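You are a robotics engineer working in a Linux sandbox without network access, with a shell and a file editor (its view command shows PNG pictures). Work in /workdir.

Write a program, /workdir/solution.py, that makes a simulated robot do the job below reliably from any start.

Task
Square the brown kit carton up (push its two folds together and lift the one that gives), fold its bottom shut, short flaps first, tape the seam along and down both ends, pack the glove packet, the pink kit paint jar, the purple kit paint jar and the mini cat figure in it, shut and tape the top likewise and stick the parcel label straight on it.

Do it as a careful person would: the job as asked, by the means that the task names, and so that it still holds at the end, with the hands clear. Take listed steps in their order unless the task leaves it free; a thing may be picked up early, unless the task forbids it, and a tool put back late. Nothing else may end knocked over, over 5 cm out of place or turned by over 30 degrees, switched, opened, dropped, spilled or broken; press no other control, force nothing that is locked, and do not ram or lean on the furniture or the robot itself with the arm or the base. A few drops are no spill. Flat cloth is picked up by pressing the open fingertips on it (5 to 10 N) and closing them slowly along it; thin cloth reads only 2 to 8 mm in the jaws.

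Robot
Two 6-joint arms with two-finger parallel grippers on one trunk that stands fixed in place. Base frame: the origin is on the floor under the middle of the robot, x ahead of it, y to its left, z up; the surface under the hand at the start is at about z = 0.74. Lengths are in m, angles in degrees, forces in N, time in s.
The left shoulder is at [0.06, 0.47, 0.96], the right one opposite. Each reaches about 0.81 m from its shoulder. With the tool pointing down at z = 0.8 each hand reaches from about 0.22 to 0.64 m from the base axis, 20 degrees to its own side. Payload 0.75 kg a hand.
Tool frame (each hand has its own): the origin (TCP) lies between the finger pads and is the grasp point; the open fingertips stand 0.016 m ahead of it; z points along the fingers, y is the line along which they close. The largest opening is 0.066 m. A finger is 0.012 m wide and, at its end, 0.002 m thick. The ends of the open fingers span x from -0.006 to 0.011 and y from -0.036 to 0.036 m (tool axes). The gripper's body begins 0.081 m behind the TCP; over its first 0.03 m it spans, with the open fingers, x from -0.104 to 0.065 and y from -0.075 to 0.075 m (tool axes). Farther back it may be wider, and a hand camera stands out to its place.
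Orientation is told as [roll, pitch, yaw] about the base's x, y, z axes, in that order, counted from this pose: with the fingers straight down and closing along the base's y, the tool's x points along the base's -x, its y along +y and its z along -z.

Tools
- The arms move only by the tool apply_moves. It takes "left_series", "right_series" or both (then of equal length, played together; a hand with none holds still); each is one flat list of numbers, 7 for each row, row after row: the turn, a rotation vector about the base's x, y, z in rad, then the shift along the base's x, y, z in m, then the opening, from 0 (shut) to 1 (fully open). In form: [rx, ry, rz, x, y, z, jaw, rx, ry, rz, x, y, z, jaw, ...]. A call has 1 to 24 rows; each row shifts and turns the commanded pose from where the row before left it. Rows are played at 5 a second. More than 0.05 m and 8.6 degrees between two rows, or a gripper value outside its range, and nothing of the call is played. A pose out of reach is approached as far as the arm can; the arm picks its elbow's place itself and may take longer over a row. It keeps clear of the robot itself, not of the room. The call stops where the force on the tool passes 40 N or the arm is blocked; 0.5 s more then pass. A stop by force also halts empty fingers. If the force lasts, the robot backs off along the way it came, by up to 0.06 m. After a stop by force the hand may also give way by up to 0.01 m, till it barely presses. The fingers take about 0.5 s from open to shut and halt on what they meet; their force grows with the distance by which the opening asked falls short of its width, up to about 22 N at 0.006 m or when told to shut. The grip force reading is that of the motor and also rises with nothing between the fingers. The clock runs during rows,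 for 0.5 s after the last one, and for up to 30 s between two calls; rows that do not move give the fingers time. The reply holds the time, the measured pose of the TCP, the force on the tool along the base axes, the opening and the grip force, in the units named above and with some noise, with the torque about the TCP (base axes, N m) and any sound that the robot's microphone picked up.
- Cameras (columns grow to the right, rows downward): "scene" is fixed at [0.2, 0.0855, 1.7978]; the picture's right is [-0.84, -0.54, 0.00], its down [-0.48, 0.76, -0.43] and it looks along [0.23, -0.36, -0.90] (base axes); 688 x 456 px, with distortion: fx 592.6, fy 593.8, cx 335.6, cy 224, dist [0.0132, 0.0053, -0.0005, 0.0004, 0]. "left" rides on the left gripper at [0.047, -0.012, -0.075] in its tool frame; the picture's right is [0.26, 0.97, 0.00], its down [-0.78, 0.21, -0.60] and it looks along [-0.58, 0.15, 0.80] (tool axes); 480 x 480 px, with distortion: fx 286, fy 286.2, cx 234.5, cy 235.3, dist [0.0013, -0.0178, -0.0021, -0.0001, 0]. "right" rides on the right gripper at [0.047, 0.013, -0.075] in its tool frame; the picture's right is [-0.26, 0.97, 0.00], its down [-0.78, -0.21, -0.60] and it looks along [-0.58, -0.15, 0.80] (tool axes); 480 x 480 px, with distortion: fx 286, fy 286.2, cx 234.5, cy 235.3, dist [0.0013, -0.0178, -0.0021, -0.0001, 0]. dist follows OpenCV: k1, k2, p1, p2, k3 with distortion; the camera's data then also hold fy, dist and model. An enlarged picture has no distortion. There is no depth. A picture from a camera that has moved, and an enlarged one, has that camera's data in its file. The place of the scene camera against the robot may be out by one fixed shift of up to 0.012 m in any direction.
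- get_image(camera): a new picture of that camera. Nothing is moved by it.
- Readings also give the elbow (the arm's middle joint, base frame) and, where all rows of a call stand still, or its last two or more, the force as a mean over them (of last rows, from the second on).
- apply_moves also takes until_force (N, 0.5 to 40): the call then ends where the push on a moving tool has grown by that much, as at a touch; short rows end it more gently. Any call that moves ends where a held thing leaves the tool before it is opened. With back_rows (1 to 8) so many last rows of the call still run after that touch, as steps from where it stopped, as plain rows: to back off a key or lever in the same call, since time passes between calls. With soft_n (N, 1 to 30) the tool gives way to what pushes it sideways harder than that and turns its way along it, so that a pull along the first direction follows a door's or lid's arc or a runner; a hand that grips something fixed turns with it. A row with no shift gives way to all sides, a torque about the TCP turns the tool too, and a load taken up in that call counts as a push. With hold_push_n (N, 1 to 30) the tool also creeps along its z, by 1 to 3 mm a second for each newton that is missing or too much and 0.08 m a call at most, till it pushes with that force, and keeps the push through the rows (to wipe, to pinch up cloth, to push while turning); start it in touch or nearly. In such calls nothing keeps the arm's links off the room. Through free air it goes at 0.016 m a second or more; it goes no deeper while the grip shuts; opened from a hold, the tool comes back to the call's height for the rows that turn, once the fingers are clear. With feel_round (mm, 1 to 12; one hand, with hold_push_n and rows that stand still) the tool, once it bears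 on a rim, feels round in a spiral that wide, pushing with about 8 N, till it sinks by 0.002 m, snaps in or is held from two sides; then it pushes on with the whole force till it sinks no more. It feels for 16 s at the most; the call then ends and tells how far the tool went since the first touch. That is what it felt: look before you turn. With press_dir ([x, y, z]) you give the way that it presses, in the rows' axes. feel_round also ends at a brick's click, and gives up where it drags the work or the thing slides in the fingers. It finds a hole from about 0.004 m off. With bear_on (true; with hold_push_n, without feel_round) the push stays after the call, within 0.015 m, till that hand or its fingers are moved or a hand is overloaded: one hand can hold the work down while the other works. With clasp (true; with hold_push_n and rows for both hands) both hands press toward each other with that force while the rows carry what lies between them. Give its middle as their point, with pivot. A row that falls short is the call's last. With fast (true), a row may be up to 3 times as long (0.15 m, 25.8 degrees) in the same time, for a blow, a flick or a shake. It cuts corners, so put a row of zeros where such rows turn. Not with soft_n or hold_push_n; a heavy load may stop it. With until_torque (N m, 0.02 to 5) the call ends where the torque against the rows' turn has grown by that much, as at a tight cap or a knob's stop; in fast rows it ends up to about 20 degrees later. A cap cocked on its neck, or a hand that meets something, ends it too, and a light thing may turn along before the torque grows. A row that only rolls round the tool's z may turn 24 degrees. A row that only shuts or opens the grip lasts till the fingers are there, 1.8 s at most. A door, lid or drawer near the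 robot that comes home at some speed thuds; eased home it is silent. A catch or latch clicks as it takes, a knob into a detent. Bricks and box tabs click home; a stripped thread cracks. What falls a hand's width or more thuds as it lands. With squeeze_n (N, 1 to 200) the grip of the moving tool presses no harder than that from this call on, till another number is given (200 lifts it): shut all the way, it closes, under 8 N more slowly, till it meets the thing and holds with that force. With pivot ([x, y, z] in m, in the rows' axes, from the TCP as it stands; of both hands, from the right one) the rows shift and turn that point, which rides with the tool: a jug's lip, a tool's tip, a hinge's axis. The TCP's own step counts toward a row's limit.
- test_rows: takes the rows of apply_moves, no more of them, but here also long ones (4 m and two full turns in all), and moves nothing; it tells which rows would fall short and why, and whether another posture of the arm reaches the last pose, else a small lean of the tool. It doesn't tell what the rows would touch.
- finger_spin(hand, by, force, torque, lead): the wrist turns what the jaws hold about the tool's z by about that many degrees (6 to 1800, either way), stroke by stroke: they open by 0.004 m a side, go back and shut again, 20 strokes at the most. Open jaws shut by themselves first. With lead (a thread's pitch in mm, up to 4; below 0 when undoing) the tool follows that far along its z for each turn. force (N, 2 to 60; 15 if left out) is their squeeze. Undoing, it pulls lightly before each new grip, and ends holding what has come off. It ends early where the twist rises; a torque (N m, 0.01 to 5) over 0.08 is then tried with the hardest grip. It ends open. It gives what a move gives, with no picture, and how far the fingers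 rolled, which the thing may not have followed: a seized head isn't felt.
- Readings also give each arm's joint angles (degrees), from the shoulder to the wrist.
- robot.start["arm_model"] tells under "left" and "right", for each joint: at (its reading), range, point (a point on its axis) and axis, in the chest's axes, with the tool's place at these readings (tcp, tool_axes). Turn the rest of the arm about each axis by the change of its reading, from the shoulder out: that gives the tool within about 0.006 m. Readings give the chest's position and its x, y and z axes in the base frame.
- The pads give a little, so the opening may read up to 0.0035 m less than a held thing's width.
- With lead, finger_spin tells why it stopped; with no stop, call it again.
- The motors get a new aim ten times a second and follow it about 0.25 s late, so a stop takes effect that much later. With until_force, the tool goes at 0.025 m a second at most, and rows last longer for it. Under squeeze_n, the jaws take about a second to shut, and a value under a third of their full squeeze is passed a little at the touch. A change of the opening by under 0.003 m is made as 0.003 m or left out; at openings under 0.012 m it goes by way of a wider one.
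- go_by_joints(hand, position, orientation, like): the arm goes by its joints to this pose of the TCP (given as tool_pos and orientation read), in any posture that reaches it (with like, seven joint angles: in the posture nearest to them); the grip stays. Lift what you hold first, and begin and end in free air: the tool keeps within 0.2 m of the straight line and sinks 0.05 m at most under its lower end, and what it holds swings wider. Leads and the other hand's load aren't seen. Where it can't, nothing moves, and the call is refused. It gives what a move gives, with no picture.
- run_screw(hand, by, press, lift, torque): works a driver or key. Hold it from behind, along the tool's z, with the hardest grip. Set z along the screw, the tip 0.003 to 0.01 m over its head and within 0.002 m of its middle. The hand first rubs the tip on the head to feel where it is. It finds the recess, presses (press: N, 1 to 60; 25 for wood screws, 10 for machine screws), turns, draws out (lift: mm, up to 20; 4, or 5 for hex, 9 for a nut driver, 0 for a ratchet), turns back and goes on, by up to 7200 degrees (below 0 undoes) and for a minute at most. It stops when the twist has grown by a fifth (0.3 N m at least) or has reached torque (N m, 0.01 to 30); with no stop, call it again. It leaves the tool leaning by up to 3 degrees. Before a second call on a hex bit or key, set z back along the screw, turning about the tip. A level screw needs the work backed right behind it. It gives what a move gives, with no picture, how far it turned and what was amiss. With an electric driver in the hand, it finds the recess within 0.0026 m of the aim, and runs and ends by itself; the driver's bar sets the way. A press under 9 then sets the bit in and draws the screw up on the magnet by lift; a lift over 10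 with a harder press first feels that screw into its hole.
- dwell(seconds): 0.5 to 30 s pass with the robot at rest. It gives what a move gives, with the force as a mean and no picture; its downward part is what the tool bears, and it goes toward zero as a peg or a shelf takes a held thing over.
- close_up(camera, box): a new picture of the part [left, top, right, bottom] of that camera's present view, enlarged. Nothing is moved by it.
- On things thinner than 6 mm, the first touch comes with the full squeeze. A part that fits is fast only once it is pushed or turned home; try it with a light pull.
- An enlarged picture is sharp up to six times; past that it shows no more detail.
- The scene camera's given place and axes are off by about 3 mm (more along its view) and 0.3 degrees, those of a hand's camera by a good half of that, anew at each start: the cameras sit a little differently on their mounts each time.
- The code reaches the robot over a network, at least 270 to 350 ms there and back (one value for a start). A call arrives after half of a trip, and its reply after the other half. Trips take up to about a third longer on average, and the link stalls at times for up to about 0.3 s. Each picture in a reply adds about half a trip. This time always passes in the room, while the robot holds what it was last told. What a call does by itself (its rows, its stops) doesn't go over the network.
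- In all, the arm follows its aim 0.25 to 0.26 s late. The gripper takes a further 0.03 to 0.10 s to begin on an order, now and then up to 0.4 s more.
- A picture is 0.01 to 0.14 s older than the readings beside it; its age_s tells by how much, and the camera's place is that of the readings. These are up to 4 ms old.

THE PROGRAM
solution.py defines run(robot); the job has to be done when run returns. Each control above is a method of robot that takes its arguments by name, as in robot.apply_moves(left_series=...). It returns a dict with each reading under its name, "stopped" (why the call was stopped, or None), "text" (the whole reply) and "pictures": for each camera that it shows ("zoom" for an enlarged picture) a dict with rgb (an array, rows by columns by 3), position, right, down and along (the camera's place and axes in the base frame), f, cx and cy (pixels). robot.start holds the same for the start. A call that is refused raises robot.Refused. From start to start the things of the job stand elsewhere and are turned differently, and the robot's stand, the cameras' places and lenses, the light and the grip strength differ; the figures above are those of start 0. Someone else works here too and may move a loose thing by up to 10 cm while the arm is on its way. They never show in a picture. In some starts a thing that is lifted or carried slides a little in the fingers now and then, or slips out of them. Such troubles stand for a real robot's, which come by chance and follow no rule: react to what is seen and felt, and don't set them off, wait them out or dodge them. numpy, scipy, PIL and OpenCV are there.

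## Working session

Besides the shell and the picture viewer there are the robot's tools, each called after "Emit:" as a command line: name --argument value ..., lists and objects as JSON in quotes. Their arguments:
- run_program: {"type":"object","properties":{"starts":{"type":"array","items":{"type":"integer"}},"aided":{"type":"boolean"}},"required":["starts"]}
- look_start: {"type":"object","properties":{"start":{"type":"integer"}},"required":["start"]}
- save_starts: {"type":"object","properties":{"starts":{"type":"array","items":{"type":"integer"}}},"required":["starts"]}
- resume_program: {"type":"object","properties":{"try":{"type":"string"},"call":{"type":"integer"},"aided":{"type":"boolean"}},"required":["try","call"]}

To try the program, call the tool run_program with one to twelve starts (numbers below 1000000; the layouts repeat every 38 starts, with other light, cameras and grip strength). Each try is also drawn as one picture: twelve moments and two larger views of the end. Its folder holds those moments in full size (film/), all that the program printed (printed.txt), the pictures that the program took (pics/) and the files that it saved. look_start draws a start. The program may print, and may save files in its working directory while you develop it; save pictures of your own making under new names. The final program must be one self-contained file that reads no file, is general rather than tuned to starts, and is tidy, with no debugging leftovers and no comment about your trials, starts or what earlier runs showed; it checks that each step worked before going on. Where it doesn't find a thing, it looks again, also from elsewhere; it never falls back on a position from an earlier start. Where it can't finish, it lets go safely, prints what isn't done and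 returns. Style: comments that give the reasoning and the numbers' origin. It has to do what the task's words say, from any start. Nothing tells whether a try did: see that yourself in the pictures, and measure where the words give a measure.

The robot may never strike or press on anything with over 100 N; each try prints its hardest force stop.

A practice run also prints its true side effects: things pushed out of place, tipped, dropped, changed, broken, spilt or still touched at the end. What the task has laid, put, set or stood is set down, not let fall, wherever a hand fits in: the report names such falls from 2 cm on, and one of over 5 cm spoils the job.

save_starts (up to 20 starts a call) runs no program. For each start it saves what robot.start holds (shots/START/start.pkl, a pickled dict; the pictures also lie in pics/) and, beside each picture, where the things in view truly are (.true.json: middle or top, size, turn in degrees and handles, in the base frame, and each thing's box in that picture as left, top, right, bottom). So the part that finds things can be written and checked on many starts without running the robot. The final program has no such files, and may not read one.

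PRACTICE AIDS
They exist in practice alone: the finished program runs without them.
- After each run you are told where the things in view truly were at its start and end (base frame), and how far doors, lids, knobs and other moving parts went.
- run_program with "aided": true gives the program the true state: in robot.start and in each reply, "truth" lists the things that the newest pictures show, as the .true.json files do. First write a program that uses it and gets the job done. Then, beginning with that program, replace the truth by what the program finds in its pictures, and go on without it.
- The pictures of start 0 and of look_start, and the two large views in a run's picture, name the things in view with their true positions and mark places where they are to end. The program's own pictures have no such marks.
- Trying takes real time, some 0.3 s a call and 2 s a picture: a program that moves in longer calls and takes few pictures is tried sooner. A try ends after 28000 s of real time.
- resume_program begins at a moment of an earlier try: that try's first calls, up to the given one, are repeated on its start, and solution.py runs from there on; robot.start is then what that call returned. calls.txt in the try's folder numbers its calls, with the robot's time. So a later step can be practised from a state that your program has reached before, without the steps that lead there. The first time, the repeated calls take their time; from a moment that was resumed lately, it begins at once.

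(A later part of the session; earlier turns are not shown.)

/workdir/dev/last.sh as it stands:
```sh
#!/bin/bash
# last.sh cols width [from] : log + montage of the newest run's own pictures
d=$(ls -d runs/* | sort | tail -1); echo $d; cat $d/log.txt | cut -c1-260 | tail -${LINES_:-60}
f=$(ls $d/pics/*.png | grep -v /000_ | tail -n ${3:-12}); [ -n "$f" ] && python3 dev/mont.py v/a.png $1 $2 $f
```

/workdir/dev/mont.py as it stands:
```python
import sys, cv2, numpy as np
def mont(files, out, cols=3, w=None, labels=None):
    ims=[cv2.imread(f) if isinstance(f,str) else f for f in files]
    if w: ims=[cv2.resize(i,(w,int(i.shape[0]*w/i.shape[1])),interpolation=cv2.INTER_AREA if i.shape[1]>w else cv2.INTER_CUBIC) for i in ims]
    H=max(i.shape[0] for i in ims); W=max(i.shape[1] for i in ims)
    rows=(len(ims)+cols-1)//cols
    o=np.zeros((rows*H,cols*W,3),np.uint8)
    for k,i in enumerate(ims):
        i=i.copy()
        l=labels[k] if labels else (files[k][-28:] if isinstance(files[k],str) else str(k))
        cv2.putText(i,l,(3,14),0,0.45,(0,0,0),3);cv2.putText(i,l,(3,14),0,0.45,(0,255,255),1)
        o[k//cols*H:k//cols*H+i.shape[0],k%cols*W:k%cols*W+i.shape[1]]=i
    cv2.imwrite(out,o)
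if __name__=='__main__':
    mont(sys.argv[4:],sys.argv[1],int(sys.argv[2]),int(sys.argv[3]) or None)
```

```bash
cd /workdir; LINES_=100 dev/last.sh 3 450 3 | sed 's/heard: //; s/ lag.*//'
```

```text
runs/078_start35
574 [-54, 100, -15] ['rip'] rol [-55, 1, 12] true [-53, 3, 8] ex [-2, -5, 7]
575 [-46, 100, -15] [] rol [-47, -1, 13] true [-43, 2, 8] ex [-2, -4, 7]
576 [-38, 100, -15] ['rip'] rol [-38, 1, 13] true [-35, 4, 8] ex [-2, -5, 7]
577 [-29, 100, -15] [] rol [-28, 1, 12] true [-26, 3, 7] ex [-3, -5, 7]
578 [-20, 100, -15] ['rip'] rol [-21, 1, 13] true [-19, 3, 7] ex [-2, -6, 7]
579 [-12, 100, -15] [] rol [-12, 0, 12] true [-8, 2, 7] ex [-2, -6, 7]
580 [-3, 100, -15] ['rip'] rol [-4, 0, 12] true [0, 3, 8] ex [-2, -6, 7]
581 [5, 100, -15] [] rol [5, -1, 12] true [10, 1, 8] ex [-2, -5, 7]
582 [5, 100, 22] [] rol [5, 3, 37] true [8, 6, 33] ex [-2, -7, 8]
583 [-50, 105, 110] ['snap'] rol [-53, -5, 129] true [-50, -1, 125] ex [-1, -4, 6]
592 best left (array([ 0.06  , -0.058 ,  0.0035]), 35, 20, 315) 0.018 [49, 36, 76, 42, 43, 41]
598 [-15, 45, 22] [] rol [-19, 5, 38] true [-23, 1, 33] ex [2, -3, 0]
599 [-15, 45, -26] ['rip'] rol [-18, -4, 4] true [-27, -6, 11] ex [4, 0, 0]
600 [-6, 45, -26] [] rol [-10, 1, 1] true [-20, -5, 10] ex [6, -1, 0]
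601 [3, 45, -26] ['rip'] rol [3, 0, 1] true [-7, -7, 9] ex [6, -1, 0]
602 [12, 45, -26] [] rol [12, -1, 1] true [2, -8, 9] ex [6, 0, 0]
603 [20, 45, -26] [] rol [20, 0, 1] true [10, -7, 10] ex [6, 0, 0]
604 [29, 45, -26] [] rol [29, 0, 0] true [17, -7, 9] ex [7, 0, 0]
605 [38, 45, -26] ['rip'] rol [38, -1, 1] true [28, -8, 10] ex [7, 0, 0]
606 [47, 45, -26] [] rol [47, -1, 0] true [36, -9, 9] ex [7, 1, 0]
607 [56, 45, -26] [] rol [56, 0, 0] true [45, -8, 10] ex [7, 1, 0]
608 [65, 45, -26] [] rol [64, -1, 1] true [54, -7, 10] ex [7, 2, 0]
609 [74, 45, -26] [] rol [71, -1, 1] true [60, -8, 9] ex [9, 2, 0]
610 [83, 45, -26] [] rol [83, 0, 0] true [73, -7, 10] ex [9, 2, 0]
611 [91, 45, -26] [] rol [92, -1, 1] true [81, -7, 10] ex [8, 3, 0]
612 [100, 45, -26] [] rol [101, 0, 1] true [89, -7, 10] ex [8, 2, 0]
613 [109, 45, -26] [] rol [111, 0, 1] true [100, -7, 10] ex [7, 2, 0]
614 [118, 45, -26] [] rol [117, 1, 1] true [108, -7, 10] ex [7, 2, 0]
615 [118, 45, 22] ['snap'] rol [122, -1, 41] true [113, -7, 44] ex [5, 3, -2]
616 [8, 45, 22] [] rol [11, 6, 33] true [3, -1, 37] ex [3, -1, 0]
617 [8, 45, -31] ['rip'] rol [5, -3, 1] true [-6, -8, 9] ex [5, 1, 0]
618 [17, 45, -31] [] rol [14, -1, -1] true [3, -5, 10] ex [7, 2, 0]
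619 [25, 45, -31] ['rip'] rol [24, -1, 0] true [13, -7, 9] ex [8, 3, 0]
620 [34, 45, -31] ['rip'] rol [33, -1, 0] true [22, -6, 10] ex [9, 3, 0]
621 [42, 45, -31] [] rol [40, 0, -1] true [30, -5, 10] ex [10, 3, 0]
622 [50, 45, -31] [] rol [51, -2, 0] true [40, -7, 9] ex [10, 4, 0]
623 [59, 45, -31] ['rip'] rol [59, 1, -1] true [49, -5, 10] ex [9, 3, 0]
624 [67, 45, -31] [] rol [67, 0, 0] true [56, -6, 10] ex [10, 4, 0]
625 [76, 45, -31] ['rip'] rol [76, 0, -1] true [65, -7, 10] ex [10, 4, 0]
626 [84, 45, -31] [] rol [85, -1, -1] true [74, -7, 10] ex [9, 5, 0]
627 [93, 45, -31] ['rip'] rol [92, -2, 0] true [81, -7, 10] ex [9, 6, 0]
628 [101, 45, -31] [] rol [101, 1, -1] true [90, -5, 10] ex [9, 5, 0]
629 [110, 45, -31] ['rip'] rol [108, 0, 0] true [97, -6, 10] ex [10, 5, 0]
630 [118, 45, -31] [] rol [118, 0, -1] true [107, -6, 10] ex [10, 5, 0]
631 [118, 45, 22] [] rol [125, 1, 40] true [116, -4, 43] ex [6, 5, -2]
632 [40, 22, 22] [] rol [155, -4, 48] true [148, -11, 53] ex [2, 7, -6]
633 [-10, 22, 20] [] rol [145, -1, -6] true [139, -8, -1] ex [2, 8, -9]
634 [-10, 22, 0] ['rip'] rol [134, 0, -15] true [128, -7, -9] ex [2, 8, -6]
635 [2, 22, -36] [] rol [110, -1, -6] true [104, 3, -11] ex [2, 9, -1]
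636 [-6, 22, -36] [] rol [109, -1, -6] true [104, 4, -10] ex [2, 9, 0]
637 [-13, 22, -36] [] rol [109, 0, -10] true [104, 3, -15] ex [2, 9, -2]
638 [-21, 22, -36] ['rip'] rol [109, -1, -19] true [104, 3, -23] ex [2, 10, -3]
639 [-28, 22, -36] [] rol [109, 0, -28] true [104, 4, -33] ex [2, 10, -4]
640 [-36, 22, -36] [] rol [109, 0, -37] true [104, 4, -40] ex [2, 10, -3]
641 [10, 22, 22] [] rol [150, 0, 13] true [145, 4, 9] ex [1, 10, -5]
642 [-23, 22, 18] [] rol [143, 1, -17] true [137, 6, -21] ex [1, 9, -8]
643 [-23, 22, -36] [] rol [109, -1, -32] true [104, 3, -36] ex [1, 10, -3]
644 [-16, 22, -36] [] rol [108, 2, -24] true [103, 6, -28] ex [1, 9, 2]
645 [-9, 22, -36] ['rip'] rol [109, -1, -12] true [104, 4, -16] ex [1, 10, 4]
646 [-1, 22, -36] [] rol [108, -1, 1] true [101, 3, -3] ex [1, 11, 3]
647 [6, 22, -36] ['rip'] rol [95, 1, 11] true [89, 6, 9] ex [1, 10, -1]
648 [13, 22, -36] [] rol [93, 1, 16] true [86, 6, 13] ex [1, 9, -3]
649 [10, 22, 18] [] rol [145, -1, 17] true [139, 3, 13] ex [0, 10, -6]
650 [-29, 22, 18] [] rol [143, 2, -27] true [137, 6, -29] ex [0, 9, -8]
651 [-29, 22, -40] ['rip'] rol [107, 0, -37] true [102, 5, -41] ex [0, 9, -3]
652 [-21, 22, -40] [] rol [107, 0, -32] true [102, 6, -36] ex [0, 9, 4]
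653 [-14, 22, -40] [] rol [102, 3, -17] true [97, 8, -22] ex [0, 7, 6]
654 [-6, 22, -40] ['rip'] rol [97, -1, -2] true [92, 7, -12] ex [0, 8, 4]
655 [2, 22, -40] [] rol [96, -1, 4] true [92, 7, -7] ex [0, 8, 2]
656 [9, 22, -40] [] rol [90, 0, 15] true [86, 9, 6] ex [0, 9, -1]
657 [17, 22, -40] [] rol [89, 1, 20] true [84, 10, 10] ex [0, 8, -3]
658 [10, 22, 18] [] rol [145, -1, 17] true [141, 6, 8] ex [-1, 9, -7]
659 [-35, 22, 18] [] rol [144, 0, -31] true [138, 7, -41] ex [-1, 9, -9]
660 [-35, 22, -44] ['rip, snap, rip'] rol [95, 0, -43] true [91, 8, -53] ex [-1, 9, -4]
661 [-27, 22, -44] ['snap, rip'] rol [93, 2, -35] true [90, 12, -47] ex [-1, 7, 0]
662 [-19, 22, -44] ['rip'] rol [92, 0, -22] true [90, 10, -34] ex [-1, 7, 2]
663 [-11, 22, -44] [] rol [91, 0, -14] true [89, 10, -27] ex [-1, 7, 4]
664 [-3, 22, -44] [] rol [91, 0, -4] true [88, 11, -18] ex [-1, 7, 5]
665 [5, 22, -44] [] rol [91, 0, 6] true [89, 11, -8] ex [-1, 8, 4]
666 [13, 22, -44] [] rol [84, -1, 23] true [81, 10, 8] ex [-1, 9, -1]
667 [21, 22, -44] [] rol [83, -1, 23] true [80, 11, 9] ex [-1, 9, -2]
668 [10, 22, 18] [] rol [143, 1, 17] true [141, 13, 3] ex [-1, 8, -7]
669 [-41, 22, 18] [] rol [144, 1, -37] true [141, 11, -51] ex [-1, 8, -9]
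670 [-41, 22, -48] ['snap, rip'] rol [89, 2, -48] true [86, 13, -61] ex [-1, 7, -5]
671 [-33, 22, -48] [] rol [88, 3, -42] true [84, 15, -57] ex [-1, 5, 1]
672 [-24, 22, -48] [] rol [88, -2, -27] true [87, 11, -43] ex [-1, 6, 3]
673 [-16, 22, -48] [] rol [88, -2, -18] true [87, 10, -35] ex [-1, 7, 4]
674 [-8, 22, -48] [] rol [87, 0, -8] true [87, 13, -25] ex [-1, 7, 4]
675 [0, 22, -48] [] rol [87, 1, -2] true [87, 14, -20] ex [-1, 6, 5]
676 [8, 22, -48] [] rol [87, -2, 11] true [86, 13, -6] ex [-1, 7, 4]
677 [17, 22, -48] [] rol [82, -2, 23] true [80, 12, 6] ex [-1, 8, 0]
678 [25, 22, -48] [] rol [81, -1, 28] true [79, 12, 11] ex [-1, 9, -2]
679 [10, 22, 18] [] rol [145, 1, 17] true [143, 14, 0] ex [-2, 8, -6]
TROUBLE the tape does not stick to the end of the carton
[]
CK taped 679
680 box [0.435, -0.123, 0.792] 165.9 off [42, 12] 18.6
680  bt=90.3 back=92.4 ft=90.2 lt=90.0 left=87.6 rt=90.0 right=87.6 [([0.418, -0.198, 0.793], 165.0, 90)]
688 grip right 0.05 -> 0.0498
CK free 693
```

View /workdir/v/a.png

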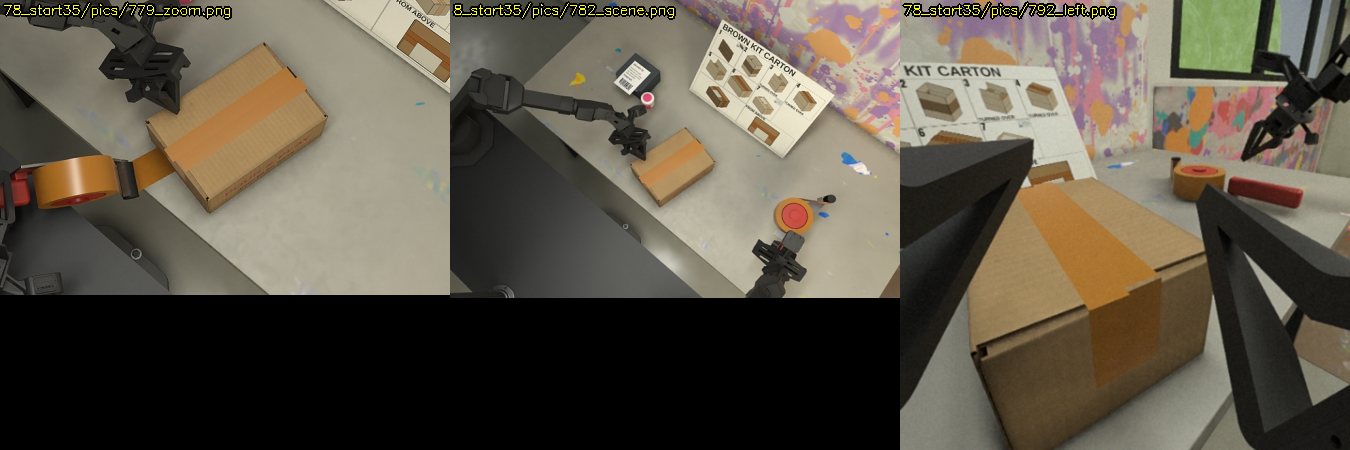

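```bash
cd /workdir; cat src/a_geom.py src/b_motion.py
```

```text
import re
from itertools import product

import cv2
import numpy as np
from scipy import ndimage
from scipy.optimize import least_squares
from scipy.spatial import cKDTree
from scipy.spatial.transform import Rotation

# ---------------------------------------------------------------- geometry
# Poses are 4 x 4 matrices in the base frame; lengths are in m and angles in degrees.

X, Y, Z = np.eye(3)
TABLE = 0.74
HANDS = ('left', 'right')
DOWN = np.diag([-1.0, 1.0, -1.0])  # the tool's axes at orientation [0, 0, 0]


class Trouble(Exception):
    """A step can't go on as planned."""


def vec(*a):
    return np.array(a, float)


def norm(v):
    return float(np.linalg.norm(v))


def unit(v):
    return np.asarray(v, float) / norm(v)


def cos(a):
    return np.cos(np.radians(a))


def sin(a):
    return np.sin(np.radians(a))


def tan(a):
    return np.tan(np.radians(a))


def wrap(a, period=360):
    return (a + period / 2) % period - period / 2


def heading(v):
    return float(np.degrees(np.arctan2(v[1], v[0])))


def rot(axis, angle):
    x, y, z = unit(axis)
    k = np.array([[0, -z, y], [z, 0, -x], [-y, x, 0]])
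    return np.eye(3) + sin(angle) * k + (1 - cos(angle)) * k @ k


def spin(v):
    """The rotation of a rotation vector given in degrees."""
    return rot(v, norm(v)) if norm(v) > 1e-12 else np.eye(3)


def pose(p=(0, 0, 0), R=np.eye(3)):
    T = np.eye(4)
    T[:3, :3], T[:3, 3] = R, p
    return T


def inv(T):
    return pose(-T[:3, :3].T @ T[:3, 3], T[:3, :3].T)


def at(T, p):
    return np.asarray(p, float) @ T[:3, :3].T + T[:3, 3]


def shifted(T, d):
    return pose(T[:3, 3] + d, T[:3, :3])


def turned(T, axis, angle, about=None):
    about = T[:3, 3] if about is None else np.asarray(about, float)
    R = rot(axis, angle)
    return pose(about + R @ (T[:3, 3] - about), R @ T[:3, :3])


def tool(p, z, y):
    """The tool at p with its fingers along z, closing as nearly along y as that allows."""
    z = unit(z)
    y = unit(y - z * (z @ y))
    return pose(p, np.column_stack([np.cross(y, z), y, z]))


def fingers(tip, z, y):
    """The same for the point between the fingertips, which is 16 mm ahead of the TCP."""
    T = tool(tip, z, y)
    return shifted(T, -T[:3, :3] @ vec(0.003, 0, 0.016))


def turn_between(A, B):
    """The rotation vector, in rad about the base's axes, that takes pose A to pose B."""
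    return Rotation.from_matrix(B[:3, :3] @ A[:3, :3].T).as_rotvec()


def between(A, B, share):
    R = spin(share * np.degrees(turn_between(A, B))) @ A[:3, :3]
    return pose(A[:3, 3] + share * (B[:3, 3] - A[:3, 3]), R)


# ---------------------------------------------------------------- the arms
# Link lengths and joint ranges are those of robot.start["arm_model"]. Its third joint is
# fixed, which leaves six; the left arm is the mirror image of the right one.

SHOULDER = {'left': vec(0.06, 0.47, 0.96), 'right': vec(0.06, -0.47, 0.96)}
MIRROR = {'left': vec(-1, 1, 1, -1, 1, -1), 'right': np.ones(6)}
UPPER_ARM, FOREARM, HAND = np.hypot(0.3, 0.06), 0.3, 0.2
CRANK = np.degrees(np.arctan2(0.06, 0.3))
LOWEST = vec(-175, -104, 2, -175, -105, -175)
HIGHEST = vec(175, 70, 178, 175, 126, 175)


def links(side, q):
    """The tool's pose, the elbow, the wrist and the six joint axes at the joint angles q."""
    q = q * MIRROR[side]
    waist = rot(Z, q[0])
    elbow = SHOULDER[side] + waist @ rot(Y, q[1] + CRANK)[:, 2] * UPPER_ARM
    fore = waist @ rot(Y, q[1] + q[2])
    wrist = elbow + fore[:, 2] * FOREARM
    rolled = fore @ rot(Z, q[3])
    R = rolled @ rot(Y, q[4]) @ rot(Z, q[5])
    axes = np.array([Z, waist[:, 1], waist[:, 1], fore[:, 2], rolled[:, 1], R[:, 2]])
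    return pose(wrist + R[:, 2] * HAND, R), elbow, wrist, axes * MIRROR[side][:, None]


def fk(side, q):
    return links(side, q)[0]


def ik(side, T):
    """The joint angles for the tool pose T, or None. The wrist is always bent the same way,
    since rows can't take it through its straight pose."""
    w = T[:3, 3] - HAND * T[:3, 2] - SHOULDER[side]
    c = (w @ w - UPPER_ARM ** 2 - FOREARM ** 2) / (2 * UPPER_ARM * FOREARM)
    if abs(c) > 1:
        return None
    bend = np.degrees(np.arccos(c))
    lean = heading([w[2], np.hypot(w[0], w[1])]) - heading([UPPER_ARM + FOREARM * c, FOREARM * sin(bend)])
    M = (rot(Z, heading(w)) @ rot(Y, lean + bend)).T @ T[:3, :3]
    wrist = heading(M[:, 2]), np.degrees(np.arccos(np.clip(M[2, 2], -1, 1))), heading([-M[2, 0], M[2, 1]])
    q = vec(heading(w), lean - CRANK, bend + CRANK, *wrist) * MIRROR[side]
    return q if (q >= LOWEST).all() and (q <= HIGHEST).all() else None


# ---------------------------------------------------------------- room to move
# The hand is taken as points on a few solids, measured in the scene camera's pictures and
# checked against the gripper's given size. Everything else is taken as boxes.


def solid(near, far, step=0.009):
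    """Points on the skin between two rectangles (z, x from, x to, y from, y to) across the tool."""
    points = []
    count = int(abs(near[0] - far[0]) / step) + 2
    for k, (z, x0, x1, y0, y1) in enumerate(np.linspace(near, far, count)):
        xs, ys = (np.linspace(a, b, int(abs(b - a) / step) + 2) for a, b in ((x0, x1), (y0, y1)))
        points += [(x, y, z) for x in xs for y in ys if k in (0, count - 1) or x in (x0, x1) or y in (y0, y1)]
    return np.array(points)


FINGER = np.vstack([solid((0.016, -0.0015, 0.008, 0, 0.002), (-0.04, -0.023, 0.022, 0, 0.022)),
                    solid((-0.048, -0.023, 0.022, 0, 0.023), (-0.081, -0.022, 0.014, 0, 0.028), 0.014)])
PALM = np.vstack([solid((-0.081, -0.028, 0.01, -0.075, 0.075), (-0.106, -0.028, 0.01, -0.075, 0.075), 0.012),
                  solid((-0.083, -0.035, 0.02, -0.03, 0.03), (-0.2, -0.025, 0.025, -0.03, 0.03), 0.018),
                  solid((-0.097, -0.104, -0.075, -0.022, 0.022), (-0.135, -0.095, -0.03, -0.022, 0.022), 0.014)])
LENS = solid((-0.072, 0.043, 0.06, 0.005, 0.024), (-0.092, 0.04, 0.065, 0.005, 0.024), 0.01)
LINK_RADIUS = 0.045


def hand_points(side, width):
    """The gripper in the tool's frame, with the fingers that far apart."""
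    finger = FINGER + Y * width / 2
    return np.vstack([finger, finger * vec(1, -1, 1), PALM, LENS * vec(1, 1 if side == 'right' else -1, 1)])


def link_points(side, q):
    """Points along the middle of the upper arm and the forearm."""
    _, elbow, wrist, _ = links(side, q)
    return np.vstack([np.linspace(SHOULDER[side], elbow, 7), np.linspace(elbow, wrist, 10)])


def gap(points, boxes):
    """The least distance from the points to boxes given as (pose, size); below 0 inside one."""
    least = 0.1
    middle = points.mean(0)
    spread = np.sqrt(((points - middle) ** 2).sum(1).max())
    for T, size in boxes:
        half = np.asarray(size) / 2
        if (np.abs((middle - T[:3, 3]) @ T[:3, :3]) - half).max() - spread < least:
            d = np.abs((points - T[:3, 3]) @ T[:3, :3]) - half
            d = d[d.max(1) < max(least, 0)]
            if len(d):
                least = min(least, (np.linalg.norm(np.maximum(d, 0), axis=1) + np.minimum(d.max(1), 0)).min())
    return least


def slack(side, q):
    """How far an arm is from stretching, from its joints' ends and from a straight wrist, where
    it would have to whirl. One degree counts as 2 mm."""
    stretch = norm(links(side, q)[2] - SHOULDER[side])
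    return min(0.595 - stretch, 0.002 * min(np.minimum(q - LOWEST, HIGHEST - q).min(), q[4] - 8))


# The table, the arms' platform at its farthest, and the leaflet that leans behind the work.
FURNITURE = [(pose((0.7, 0, TABLE - 0.1)), (1.0, 3.0, 0.2)), (pose((-0.02, 0, 0.635)), (0.48, 1.3, 0.4)),
             (pose((0.78, -0.2, 0.86), rot(Y, 15)), (0.14, 0.5, 0.3))]


class Room:
    """What one arm has to keep clear of: the furniture, some boxes and the other arm."""

    def __init__(self, arm, other, boxes, width, beside=None):
        self.arm, self.boxes = arm, FURNITURE + list(boxes)
        self.points = np.vstack([hand_points(arm.side, width), arm.load])
        track = [other.aim] if beside is None else [other.joints_for(T) for T in beside]
        points = np.vstack([hand_points(other.side, other.width), other.load])
        self.hand = cKDTree(np.vstack([at(other.true_pose(q), points) for q in track]))
        self.limb = cKDTree(np.vstack([link_points(other.side, q + other.zero) for q in track]))

    def clearance(self, q):
        points = at(self.arm.true_pose(q), self.points)
        limb = link_points(self.arm.side, q + self.arm.zero)
        near = lambda tree, some: tree.query(some, distance_upper_bound=0.15)[0].min()
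        # Both arms may be out of place, so they keep 8 mm more from each other than from things.
        arms = min(near(self.hand, points[::4]), near(self.limb, limb) - 2 * LINK_RADIUS,
                   min(near(self.limb, points[::4]), near(self.hand, limb)) - LINK_RADIUS) - 0.008
        return min(arms, gap(points, self.boxes), gap(limb[4:], self.boxes) - LINK_RADIUS)

    def route(self, start, goal):
        """Joint angles to pass on the way, found by growing a random tree from either end."""
        ends = [(q, self.clearance(q)) for q in (start, goal)]

        def free(a, b):
            count = int(np.abs(b - a).max() / 2.5) + 2
            for k in sorted(range(1, count + 1), key=lambda k: -(k & -k)):
                q = a + (b - a) * k / count
                # 25 mm in the open, less where the way begins or ends close to something.
                need = min([0.025] + [had - 0.003 + 0.001 * np.abs(q - end).max() for end, had in ends])
                if self.clearance(q) < need:
                    return False
            return True

        if free(start, goal):
            return [goal]
        random = np.random.default_rng(0)
        trees = [[start]], [[goal]]
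        for n in range(400):
            scatter = min(6 + n / 4, 35)
            via = start + (goal - start) * random.uniform(-0.1, 1.1)
            via = via + scatter * (random.normal(size=6) * vec(0.6, 0.6, 0.6, 1, 1, 1) - vec(0, 0.6, 0, 0, 0, 0))
            via = np.clip(via, np.maximum(LOWEST, vec(-175, -80, 20, -175, 12, -175)), HIGHEST - 5)
            if self.clearance(via) < 0.025:
                continue
            joined = []
            for tree in trees:
                nearest = sorted(tree[1:], key=lambda way: np.abs(way[-1] - via).sum())[:2]
                joined.append(next((way for way in tree[:1] + nearest if free(way[-1], via)), None))
            if all(way is not None for way in joined):
                return joined[0][1:] + [via] + joined[1][::-1]
            for tree, way in zip(trees, joined):
                if way is not None:
                    tree.append(way + [via])
        raise Trouble(f'the {self.arm.side} hand finds no free way')


# ---------------------------------------------------------------- moving
# A soft joint rests short of its command by its friction and sags under the arm's weight.
# Both are added to the command beforehand. The figures, in degrees, are fits of commanded
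# against read joint angles; the sag's are per metre of lever of the elbow, wrist and TCP.

FRICTION = vec(0.2, 1.03, 0.48, 0.32, 0.26, 0.27)
SAG = np.array([[0, 0, 0], [1.66, 0.88, 1.53], [0, 1.55, -0.48], [0, 0, 3.25], [0, 0, 0.9], [0, 0, 0]])
OPENING = 0.066
HOME = {'left': tool((0.28, 0.27, 1.03), -Z, rot(Z, -30) @ Y), 'right': tool((0.28, -0.42, 1.03), -Z, Y)}


class Arm:
    def __init__(self, side, reading):
        self.side = side
        self.zero = np.zeros(6)  # true minus read joint angles
        self.base = np.eye(4)  # takes the shoulder from its nominal place to its true one
        self.bias = np.zeros(6)  # tracking error that friction and sag don't explain
        self.way = np.zeros(6)  # the way each joint last moved, -1 to 1
        self.jaw = 1.0
        self.load = np.zeros((0, 3))  # points on what the hand holds, in the tool's frame
        self.read(reading)
        self.restart()

    def read(self, reading):
        get = lambda name: np.array(reading[self.side + '_' + name], float)
        R = Rotation.from_euler('xyz', get('orientation'), degrees=True).as_matrix() @ DOWN
        self.read_pose = pose(get('tool_pos'), R)
        self.q = np.delete(get('joint angles'), 2)
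        self.force = get('wrist_force')
        self.width = float(get('grip_width'))

    def restart(self):
        """After a stop the robot's own aim lies where the tool is."""
        self.sent, self.aim = self.read_pose, self.q

    def true_pose(self, q):
        return self.base @ fk(self.side, q + self.zero)

    @property
    def tcp(self):
        return self.true_pose(self.q)

    @property
    def goal(self):
        return self.true_pose(self.aim)

    @property
    def lag(self):
        """How far the tool is held off its goal; the joints make about 1 N of each mm."""
        return self.tcp[:3, 3] - self.goal[:3, 3]

    def joints_for(self, T):
        q = ik(self.side, inv(self.base) @ T)
        return None if q is None else q - self.zero

    def sag(self, q):
        T, elbow, wrist, axes = links(self.side, q)
        pivots = np.array([SHOULDER[self.side]] * 2 + [elbow] + [wrist] * 3)
        levers = [-np.cross(axes, p - pivots)[:, 2] for p in (elbow, wrist, T[:3, 3])]
        return (SAG * np.transpose(levers)).sum(1)

    def command(self, q):
        """The pose to ask for so that the joints go on from their last aim to q."""
        self.way = np.clip(self.way + (q - self.aim) / 0.15, -1, 1)
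        self.aim = q
        return fk(self.side, q + FRICTION * self.way - self.sag(q) - self.bias)


class Body:
    def __init__(self, robot):
        self.robot = robot
        self.heard = []
        self.arms = {side: Arm(side, robot.start) for side in HANDS}
        self.left, self.right = self.arms['left'], self.arms['right']

    def call(self, name, **arguments):
        reply = getattr(self.robot, name)(**arguments)
        self.heard += re.findall('rip|snap|thud', ' '.join(re.findall('heard:.*', reply['text'])))
        if 'left_tool_pos' in reply:
            for arm in self.arms.values():
                arm.read(reply)
        return reply

    def play(self, tracks, jaws=None, rest=0, **options):
        """Plays lists of joint angles, one row each, and tells whether they ran to their end."""
        for side, jaw in (jaws or {}).items():
            self.arms[side].jaw = float(np.clip(jaw / OPENING, 0, 1))
        arms = [self.arms[side] for side in HANDS if side in tracks or side in (jaws or {})]
        count = max([len(track) for track in tracks.values()] + [1])
        rows = []
        for i in range(count):
            poses = [arm.command(tracks[arm.side][i]) if arm.side in tracks else arm.sent for arm in arms]
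            steps = [np.r_[turn_between(arm.sent, T), T[:3, 3] - arm.sent[:3, 3]] for arm, T in zip(arms, poses)]
            parts = int(max(max(norm(s[:3]) / 0.148, norm(s[3:]) / 0.049) for s in steps)) + 1
            rows += [[s / parts for s in steps]] * parts
            for arm, T in zip(arms, poses):
                arm.sent = T
        rows += [[np.zeros(6)] * len(arms)] * rest
        for first in range(0, len(rows), 24):
            series = {arm.side + '_series': [float(a) for row in rows[first:first + 24] for a in (*row[k], arm.jaw)]
                      for k, arm in enumerate(arms)}
            reply = self.call('apply_moves', **series, **options)
            if reply['stopped'] or 'out of reach' in reply['text']:
                for arm in arms:
                    arm.restart()
                    if not reply['stopped']:  # the rows ended early, but the aim still bears the arm
                        arm.sent = arm.command(arm.q)
                return False
        return True

    def move(self, paths, speed=0.15, turn=35, **options):
        """Moves the tools in step along straight lines through the poses of their paths."""
        paths = {side: [path] if isinstance(path, np.ndarray) else path for side, path in paths.items()}
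        last = {side: self.arms[side].goal for side in paths}
        tracks = {side: [self.arms[side].aim] for side in paths}
        for poses in zip(*paths.values()):
            ends = dict(zip(paths, poses))
            seconds = max(max(norm(T[:3, 3] - last[side][:3, 3]) / speed,
                              np.degrees(norm(turn_between(last[side], T))) / turn) for side, T in ends.items())
            count = max(1, int(np.ceil(5 * seconds - 0.01)))
            for side, T in ends.items():
                for i in range(count):
                    q = self.arms[side].joints_for(between(last[side], T, (i + 1) / count))
                    if q is None or np.abs(q - tracks[side][-1]).max() > 60:
                        raise Trouble(f'the {side} hand cannot reach {np.round(T[:3, 3], 2)}')
                    tracks[side].append(q)
            last = ends
        return self.play({side: track[1:] for side, track in tracks.items()}, **options)

    def swing(self, side, stations, **options):
        """Moves by straight lines in joint space."""
        track = [self.arms[side].aim]
        self.arms[side].bias = np.zeros(6)  # it holds for one posture only
        for q in stations:
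            way = [fk(side, p) for p in np.linspace(track[-1], q, 9)]
            length = max(norm(B[:3, 3] - A[:3, 3]) / 0.042 for A, B in zip(way, way[1:]))
            turn = max(norm(turn_between(A, B)) / 0.135 for A, B in zip(way, way[1:]))
            count = int(max(8 * length, 8 * turn, np.abs(q - track[-1]).max() / 10)) + 1
            track += list(np.linspace(track[-1], q, count + 1)[1:])
        return self.play({side: track[1:]}, **options)

    def room(self, side, boxes, width=None, beside=None):
        arm, other = (self.left, self.right) if side == 'left' else (self.right, self.left)
        return Room(arm, other, boxes, arm.width if width is None else width, beside)

    def travel(self, side, T, boxes, width=None):
        """Takes a hand through free air to T, round these boxes, and sets its opening on the way."""
        arm = self.arms[side]
        goal = arm.joints_for(T)
        if goal is None:
            raise Trouble(f'the {side} hand cannot reach {np.round(T[:3, 3], 2)}')
        stations = self.room(side, boxes, max(arm.width, width or 0)).route(arm.aim, goal)
        return self.swing(side, stations, jaws=None if width is None else {side: width})

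    def rate(self, side, paths, boxes, width=0.0, beside=None, enough=0.03):
        """The room and reach left by the best of these paths, each a list of poses, and its index."""
        arm, room = self.arms[side], self.room(side, boxes, width, beside)
        ranked = []
        for index, path in enumerate(paths):
            track = [arm.joints_for(T) for T in path]
            if all(q is not None for q in track) and np.abs(np.diff(track, axis=0)).max(initial=0) < 90:
                reach = min(slack(side, q + arm.zero) for q in track)
                # Among paths with equal room, those that are easily reached come first.
                bonus = 0.1 * min(reach, 0.06) - 2e-5 * np.abs(track[0] - arm.aim).sum()
                ranked.append((min(reach, enough), bonus, index, track))
        best, choice = -1, (-1, None)
        for score, bonus, index, track in sorted(ranked, key=lambda r: -r[0] - r[1]):
            for q in track[::-1]:
                if score + bonus > best:
                    score = min(score, room.clearance(q))
            if score + bonus > best:
                best, choice = score + bonus, (score, index)
        return choice

    def best(self, side, make, options, boxes, width=0.0, beside=None):
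        """The option for which make gives the path with the most room."""
        options = list(options)
        room, index = self.rate(side, [make(*option) for option in options], boxes, width, beside)
        if room < 0:
            raise Trouble(f'the {side} hand has no room at {np.round(make(*options[0])[-1][:3, 3], 2)}')
        return options[index]

    def jump(self, side, q):
        """Goes by the robot's own planner, if that agrees; it also makes the aim known exactly."""
        arm = self.arms[side]
        before = arm.aim
        T = arm.command(q)
        angles = Rotation.from_matrix(T[:3, :3] @ DOWN).as_euler('xyz', degrees=True)
        try:
            self.call('go_by_joints', hand=side, position=T[:3, 3].tolist(), orientation=angles.tolist(),
                      like=np.insert(q, 2, 0).tolist())
        except self.robot.Refused:
            arm.aim = before
            return False
        arm.sent = T
        return True

    def settle(self, *sides, within=0.002, tries=3):
        """Takes out what is left of the tracking error. The tools have to be free of contact."""
        for _ in range(tries):
            arms = [self.arms[side] for side in sides]
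            arms = [arm for arm in arms if norm(arm.lag) > within or norm(turn_between(arm.tcp, arm.goal)) > 0.02]
            if not arms:
                return
            for arm in arms:
                error = arm.q - arm.aim
                off = np.abs(error) > 0.12
                arm.bias = np.clip(arm.bias + off * error * np.where(error * arm.way < 0, 1, 0.7), -4, 4)
                arm.way = np.where(off, -np.sign(error), arm.way)
            self.play({arm.side: [arm.aim] for arm in arms})

    def trace(self, paths, most=0.012, speed=0.05):
        """Follows paths under a light load: each step adds what the tool fell short by in the
        one before, up to a limit, so that the force stays small where something is in the way."""
        extra = {side: np.zeros(3) for side in paths}
        for poses in zip(*paths.values()):
            if not self.move({side: shifted(T, extra[side]) for side, T in zip(paths, poses)}, speed=speed):
                return False
            for side, T in zip(paths, poses):
                extra[side] = extra[side] + 0.8 * (T[:3, 3] - self.arms[side].tcp[:3, 3])
                extra[side] *= min(1, most / max(norm(extra[side]), 1e-9))
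        return True

    def grip(self, side, width, **options):
        return self.play({}, jaws={side: width}, **options)

    def shift(self, side, by, **options):
        return self.move({side: shifted(self.arms[side].goal, by)}, **options)

    def lower(self, sides, step, most=0.045):
        """Lowers what the hands hold in small steps until the table bears it."""
        arms = [self.arms[side] for side in sides]
        hanging = np.mean([arm.lag[2] for arm in arms])
        for _ in range(int(most / step)):
            self.move({arm.side: shifted(arm.goal, -step * Z) for arm in arms})
            # Friction alone can hold a joint back by some 4 mm at the tool.
            if np.mean([arm.lag[2] for arm in arms]) - hanging > 0.0055:
                return
```

```bash
cd /workdir; cat src/c_vision.py src/d_carton.py src/e_eyes.py src/g_fold.py src/h_pack.py
```

```text
# ---------------------------------------------------------------- cameras


def nudge(p, about=np.zeros(3)):
    """A small correction: a shift p[:3] in mm and a turn p[3:] in degrees about a point."""
    R = spin(p[3:])
    return pose(p[:3] / 1000 + about - R @ about, R)


def camera_pose(picture):
    axes = np.column_stack([picture[name] for name in ('right', 'down', 'along')])
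    return pose(picture['position'], Rotation.from_matrix(axes).as_matrix())


class View:
    """A picture freed of distortion, with the camera's pose as the robot gave it."""

    def __init__(self, picture):
        f = picture['f']
        self.K = np.array([[f, 0, picture['cx']], [0, picture.get('fy', f), picture['cy']], [0, 0, 1]])
        rgb = np.asarray(picture['rgb'], np.float32)
        if picture.get('dist') is not None:
            rgb = cv2.undistort(rgb, self.K, np.array(picture['dist'], float))
        self.rgb = rgb
        self.given = self.T = camera_pose(picture)
        self.side = None  # the hand that carries the camera
        self.free = np.ones(rgb.shape[:2], np.float32)  # 0 where the robot hides the room

    def pixels(self, points, T=None):
        local = at(inv(self.T if T is None else T), points)
        return (local[..., :2] / np.maximum(local[..., 2:], 0.005)) * np.diag(self.K)[:2] + self.K[:2, 2]

    def rays(self, pixels):
        xy = (np.asarray(pixels, float) - self.K[:2, 2]) / np.diag(self.K)[:2]
        return np.concatenate([xy, np.ones(xy.shape[:-1] + (1,))], -1) @ self.T[:3, :3].T

    def on_level(self, pixels, z):
        rays = self.rays(pixels)
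        return self.T[:3, 3] + rays * ((z - self.T[2, 3]) / rays[..., 2:])

    def hide(self, points, margin=6):
        """Marks the convex hull of these points as hidden."""
        hull = cv2.convexHull(np.clip(self.pixels(points), -3000, 3000).astype(np.int32))
        cv2.fillConvexPoly(self.free, hull, 0)
        cv2.polylines(self.free, [hull], True, 0, 2 * margin)


def sample(image, pixels):
    """The image's values at pixels given as a table; 0 beyond its border."""
    pixels = np.asarray(pixels, np.float32)
    return cv2.remap(image, pixels[..., 0], pixels[..., 1], cv2.INTER_LINEAR)


def finger_points(width):
    """The corners of each finger in the tool's frame: a thin triangle, 12 mm wide at its end."""
    return [np.array([[x, sign * (width / 2 + y), z] for z, xs, ys in ((0.016, (-0.006, 0.008), (0, 0.003)),
                                                                       (-0.06, (-0.024, 0.024), (0, 0.022)))
                      for x in xs for y in ys]) for sign in (-1, 1)]


def edge_points(edges, step=0.008):
    """Points along edges (from, to), each with a second point that gives the edge's direction."""
    rows = []
    for a, b in edges:
        a, b = np.asarray(a, float), np.asarray(b, float)
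        count = max(2, int(norm(b - a) / step))
        rows += [(p, p + 0.002 * unit(b - a)) for p in a + np.outer((np.arange(count) + 0.5) / count, b - a)]
    return np.array(rows)


def find_steps(view, image, points, reach, least):
    """Looks across each edge, within reach pixels, for where the image falls most steeply.

    Seen from the camera, an edge runs with its bright side on the left. Gives which points had
    such a step, the pixels where it lies and the edges' normals in the picture."""
    here, ahead = view.pixels(points[:, 0]), view.pixels(points[:, 1])
    along = (ahead - here) / np.maximum(np.linalg.norm(ahead - here, axis=1, keepdims=True), 1e-9)
    normal = np.column_stack([-along[:, 1], along[:, 0]])
    offsets = np.arange(-reach - 2, reach + 2.1, 0.5)
    line = here[:, None] + offsets[None, :, None] * normal[:, None]
    profile = np.mean([sample(image, line + k * along[:, None]) for k in (-1.5, 0, 1.5)], 0)
    profile = ndimage.gaussian_filter1d(profile, 1.5, axis=1)
    free = ndimage.minimum_filter1d(sample(view.free, line), 9, axis=1)[:, 3:-3] > 0.99
    fall = np.where(free, profile[:, :-6] - profile[:, 6:], 0)
    best = np.argmax(fall[:, 1:-1] * (1 - 0.3 * (offsets[4:-4] / reach) ** 2), axis=1) + 1
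    a, b, c = (fall[np.arange(len(best)), best + k] for k in (-1, 0, 1))
    found = (b > least) & (b >= a) & (b >= c) & (a > 0) & (c > 0) & free[:, free.shape[1] // 2]
    offset = offsets[3:-3][best] + 0.25 * (a - c) / np.minimum(a - 2 * b + c, -1e-9)
    return found, here + offset[:, None] * normal, normal


# ---------------------------------------------------------------- the carton
# Sizes between the creases, which lie on the inner faces of the board.

LENGTH, WIDTH, HEIGHT, FLAP, BOARD = 0.22, 0.15, 0.102, 0.076, 0.0035
SIDES = {'near': (X, LENGTH, WIDTH), 'far': (-X, LENGTH, WIDTH), 'left': (-Y, WIDTH, LENGTH), 'right': (Y, WIDTH, LENGTH)}


class Box:
    """The carton as it stands. Its frame lies in the middle between the creases of the long
    upper flaps; x runs along the seam, from the far end to the near one, and z is up."""

    def __init__(self, frame):
        self.frame = frame
        self.flaps = dict.fromkeys(SIDES, 0.0)  # 0 is upright, 90 is shut

    def hinge(self, name, angle):
        """A flap's frame: x along its crease, y out of its outer face, z to its free edge."""
        out, span, _ = SIDES[name]
        along = np.cross(out, Z)
        # The short flaps are creased one board lower, so that the long ones lie on them.
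        middle = out * span / 2 - Z * (BOARD if span == LENGTH else 0)
        return self.frame @ pose(middle, rot(along, angle) @ np.column_stack([along, out, Z]))

    def on_flap(self, name, angle, radius, along=0.0, off=0.0):
        return at(self.hinge(name, angle), (along, BOARD + off, radius))

    def parts(self, without=()):
        """The walls and flaps as boxes, for the check of room."""
        boxes = []
        for name, (_, _, breadth) in SIDES.items():
            boxes.append((self.hinge(name, 0) @ pose((0, BOARD / 2, -0.09)), (breadth, BOARD, 0.18)))
            if name not in without:
                middle = pose((0, BOARD / 2, FLAP / 2))
                boxes.append((self.hinge(name, self.flaps[name]) @ middle, (breadth - 2 * BOARD, BOARD, FLAP)))
        return boxes


PACKET, PINK, PURPLE, CAT, FEEDER, GUN = 'glove packet', 'pink jar', 'purple jar', 'cat figure', 'label feeder', 'tape gun'
SIZES = {PACKET: (0.09, 0.048, 0.026), PINK: (0.048, 0.048, 0.05), PURPLE: (0.048, 0.048, 0.05), CAT: (0.048, 0.031, 0.077)}
GUN_SIZE = (0.38, 0.15, 0.06)


def box_points(size):
    x, y, z = np.asarray(size) / 2
    return solid((-z, -x, x, -y, y), (z, -x, x, -y, y), 0.012)


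class Eyes(Body):
    box = None

    def around(self, without=()):
        boxes = [thing for name, thing in self.things.items() if name not in without]
        return boxes + (self.box.parts(without) if self.box else [])


# ---------------------------------------------------------------- folding
# A crease springs back by up to 58 degrees. A short flap therefore stays shut only if it has
# been pressed far into the carton; the long ones can't be, and are held until they are taped.

LONG = {'left': 'left', 'right': 'right'}  # which hand takes which flap
SHORT = {'left': 'near', 'right': 'far'}


class Folder(Eyes):
    def pinch(self, side, name, later=(), beside=None):
        """Takes a flap from above, in a way that allows the carton these later poses."""
        hinge = self.box.hinge(name, self.box.flaps[name])

        def path(lean, tilt, sign):
            T = hinge @ fingers((0, BOARD / 2, 0.044), -Z + tan(lean) * X - tan(tilt) * Y, sign * Y)
            return [shifted(T, 0.05 * hinge[:3, 2]), T] + [K @ inv(self.box.frame) @ T for K in later]

        options = product((0, 12, -12, 24, -24, 34, -34, 44, -44), (0, 12), (1, -1))
        above, T = path(*self.best(side, path, options, self.around([name]), 0.04, beside))[:2]
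        self.travel(side, above, self.around(), 0.04)
        self.settle(side)
        self.move({side: T}, speed=0.08)
        self.grip(side, 0, rest=2, squeeze_n=200)

    def let_go(self, *sides):
        self.play({}, jaws=dict.fromkeys(sides, 0.04), rest=1)
        self.move({side: shifted(self.arms[side].goal, 0.06 * Z) for side in sides})

    def drag(self, sides, stations):
        """Slides the carton through these poses by the flaps that are pinched."""
        frames = [self.box.frame] + list(stations)
        frames = [between(A, B, k / 4) for A, B in zip(frames, frames[1:]) for k in range(1, 5)]
        holds = {side: inv(self.box.frame) @ self.arms[side].goal for side in sides}
        self.move({side: [K @ hold for K in frames] for side, hold in holds.items()}, speed=0.07, turn=25)
        self.box.frame = frames[-1]

    def shift_box(self, stations):
        """With a short flap in either hand the carton follows exactly, also when it is full."""
        for side, name in SHORT.items():
            self.pinch(side, name, stations)
        self.drag(HANDS, stations)
        self.let_go(*HANDS)
        self.find_box()

    def bend(self, flaps, angles, radius, leans, along=0 * X, inside=False):
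        """Turns flaps through these angles with shut fingers and holds them till the creases set.

        A fingertip doesn't slide on the board, so it follows the arc of one point of the flap.
        leans gives how far the finger leans outward at the first and at the last angle."""
        axes, paths, starts = self.box.frame[:3, :3], {}, {}
        for side, name in flaps.items():
            out = SIDES[name][0]

            def poses(more, aside, turn, some=angles[::3] + angles[-1:]):
                path = []
                for angle in some:
                    share = np.clip((angle - angles[0]) / (angles[-1] - angles[0]) * 1.4 - 0.4, 0, 1)
                    lean = leans[0] + more + share * (leans[1] - leans[0] - more)
                    tip = self.box.on_flap(name, angle, radius, np.cross(out, Z) @ along, -BOARD * inside)
                    down = Z + out * tan(lean) + np.cross(out, Z) * tan(aside)
                    path.append(fingers(tip, -axes @ down, axes @ rot(Z, turn) @ X))
                return path

            def clear(*way):
                # Where the flap hangs outward, the finger comes from beside its free edge.
                hang = 0 if inside else (FLAP - radius) * sin(max(-angles[0], 0)) * 1.6
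                return shifted(poses(*way, angles[:1])[0], axes @ out * (-0.025 if inside else 0.03 + hang))

            options = product((0, 10), (0, 15, -15, 30, -30, 40, -40), range(0, 360, 45))
            way = self.best(side, lambda *way: [clear(*way)] + poses(*way), options,
                            self.around(flaps.values()), beside=paths.get('left'))
            paths[side], starts[side] = poses(*way, angles), clear(*way)
        for side in flaps:
            self.travel(side, starts[side], self.around(), 0)
        self.settle(*flaps)
        self.trace(paths)
        self.call('dwell', seconds=8)
        rest = np.sign(angles[-1]) * (abs(angles[-1]) - 17) / 1.445  # measured on these creases
        back = [k for k in range(len(angles) - 1) if abs(angles[k] - angles[-1]) < 80][::-2]
        self.move({side: [path[k] for k in back] + [shifted(path[back[-1]], 0.07 * Z)]
                   for side, path in paths.items()}, speed=0.08)
        self.box.flaps.update(dict.fromkeys(flaps.values(), rest))

    def fold_short(self, flaps, along=0 * X, last=157):
        # The finger leans outward to clear the upright flap's edge, and ends upright inside.
        self.bend(flaps, (0, 15, 30, 42, 54, 64, 72, 80, 88, 100, 115, 130, 142, last), 0.046, (15, -8), along)

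    def pin(self, spots, leans, turns, without, beside=None):
        """Presses the carton on the table with the left fingertip at one of these spots."""
        def place(spot, lean, aside, turn, rise):
            return self.box.frame @ fingers(spot + rise * Z, -(Z - Y * tan(lean) + X * tan(aside)), rot(Z, turn) @ X)

        options = product(spots, leans, (0, 20, 35), turns)
        way = self.best('left', lambda *way: [place(*way, 0.03), place(*way, 0.012)], options, self.around(without), 0, beside)
        self.travel('left', place(*way, 0.03), self.around(), 0)
        self.settle('left')
        self.move({'left': place(*way, -0.018)}, speed=0.05)

    def fold_long(self):
        """Both hands push against each other, so the carton stays where it is."""
        first = min(self.box.flaps['left'], self.box.flaps['right'], 0)
        self.bend(LONG, tuple(np.linspace(first, 90, int((90 - first) / 14) + 2)), 0.055, (25 - first / 3, 30), 0.03 * X)

    def splay(self):
        """The hand is wider than the carton, so the long flaps have to hang outward."""
        self.bend(LONG, (0, -20, -40, -60, -80, -98), 0.06, (15, 20), inside=True)


# ---------------------------------------------------------------- packing
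# The short flaps sweep through both ends of the carton when they are pressed in. Only the flat
# packet may lie there; the jars and the cat stand in a row across the middle. The packet goes
# in tilted by 15 degrees, which keeps the hand's rail off the short flap above it.

FLOOR = -HEIGHT - 0.0005  # in the middle; the short flaps raise it by a board at the ends
PLACES = {
    PACKET: [pose((0.046 * end, y, FLOOR + BOARD + 0.0195), rot(Y, -15 * end) @ rot(Z, 90))
             for end in (-1, 1) for y in (0.012, -0.012)],
    PINK: [pose((0, 0.047, FLOOR + 0.025), rot(Z, yaw)) for yaw in (90, 70, 110)],
    PURPLE: [pose((0, -0.047, FLOOR + 0.025), rot(Z, yaw)) for yaw in (90, 70, 110)],
    CAT: [pose((0, 0, FLOOR + 0.0385))]}
# How far over its middle each is held, and the squeeze in N; the packet is of thin card.
HOLDS = {PACKET: (0.013, 7), PINK: (0.019, 14), PURPLE: (0.019, 14), CAT: (0.0275, 10)}


class Packer(Folder):
    def plan_carry(self, side, name, goals, leans):
        """The room, the two tool poses and the goal of the best way to bring a thing to a goal."""
        frame, size = self.things[name]
        boxes, width = self.around([name]), min(size[1] + 0.018, OPENING)
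        yaws = range(0, 360, 20) if name in (PINK, PURPLE) else (0, 180)
        picks = [frame @ pose(R=rot(Z, yaw)) for yaw in yaws]
        puts = [goal @ pose(R=rot(Z, yaw)) for goal in goals for yaw in (0, 180)]
        plans = []
        for lean in leans:
            hold = tool(HOLDS[name][0] * Z, rot(Y, lean) @ -Z, Y)
            (a, pick), (b, put) = (self.rate(side, [[shifted(K @ hold, rise * Z), K @ hold] for K in frames], boxes, w)
                                   for frames, rise, w in ((picks, 0.07, width), (puts, 0.1, size[1] + 0.008)))
            if min(a, b) > 0.004:
                plans.append((min(a, b, 0.015) - 1e-4 * abs(lean), picks[pick] @ hold, puts[put] @ hold, puts[put]))
        return max(plans, key=lambda plan: plan[0], default=(-1,))

    def descend(self, side, T, speed=0.08):
        """Goes straight to T from a settled pose, and tells whether nothing was in the way."""
        free = self.move({side: T}, speed=speed) and norm(self.arms[side].lag) < 0.009
        if free:
            self.settle(side, tries=2)
        return free

    def carry(self, side, name, goals, leans):
        """Picks a thing up, sets it down at one of the goals and tells whether it got there."""
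        arm, size = self.arms[side], self.things[name][1]
        for _ in range(4):
            room, *plan = self.plan_carry(side, name, goals, leans)
            if room < 0:
                return False
            pick, put, goal = plan
            self.travel(side, shifted(pick, 0.07 * Z), self.around(), min(size[1] + 0.018, OPENING))
            self.settle(side)
            if self.check_place(side, name) < 0.004:
                break
        held = self.descend(side, pick)
        if held:
            self.grip(side, 0, rest=3, squeeze_n=HOLDS[name][1])
            held = abs(arm.width - size[1]) < 0.01
        if held:
            frame = self.things.pop(name)[0]
            arm.load = at(inv(pick) @ frame, box_points(size))
            held = self.shift(side, 0.07 * Z) and self.travel(side, shifted(put, 0.115 * Z), self.around())
            self.settle(side)
            held = held and self.descend(side, shifted(put, 0.01 * Z))
            held = held and self.move({side: shifted(put, -0.001 * Z)}, speed=0.03)
            self.things[name] = pose(goal[:3, 3], rot(Z, heading(goal[:3, 0]))), size
        # The fingers open wide only when they are over the neighbours, before the hand goes up.
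        self.grip(side, arm.width + 0.011, rest=2)
        self.shift(side, 0.007 * Z)
        self.grip(side, min(arm.width + 0.02, OPENING))
        arm.load = np.zeros((0, 3))
        self.shift(side, 0.11 * Z)
        return held

    def pack(self):
        for name, places in PLACES.items():
            self.carry('left', name, [self.box.frame @ place for place in places], (0, 8, -8, 16, -16, 24, -24))
            self.things.pop(name)
```

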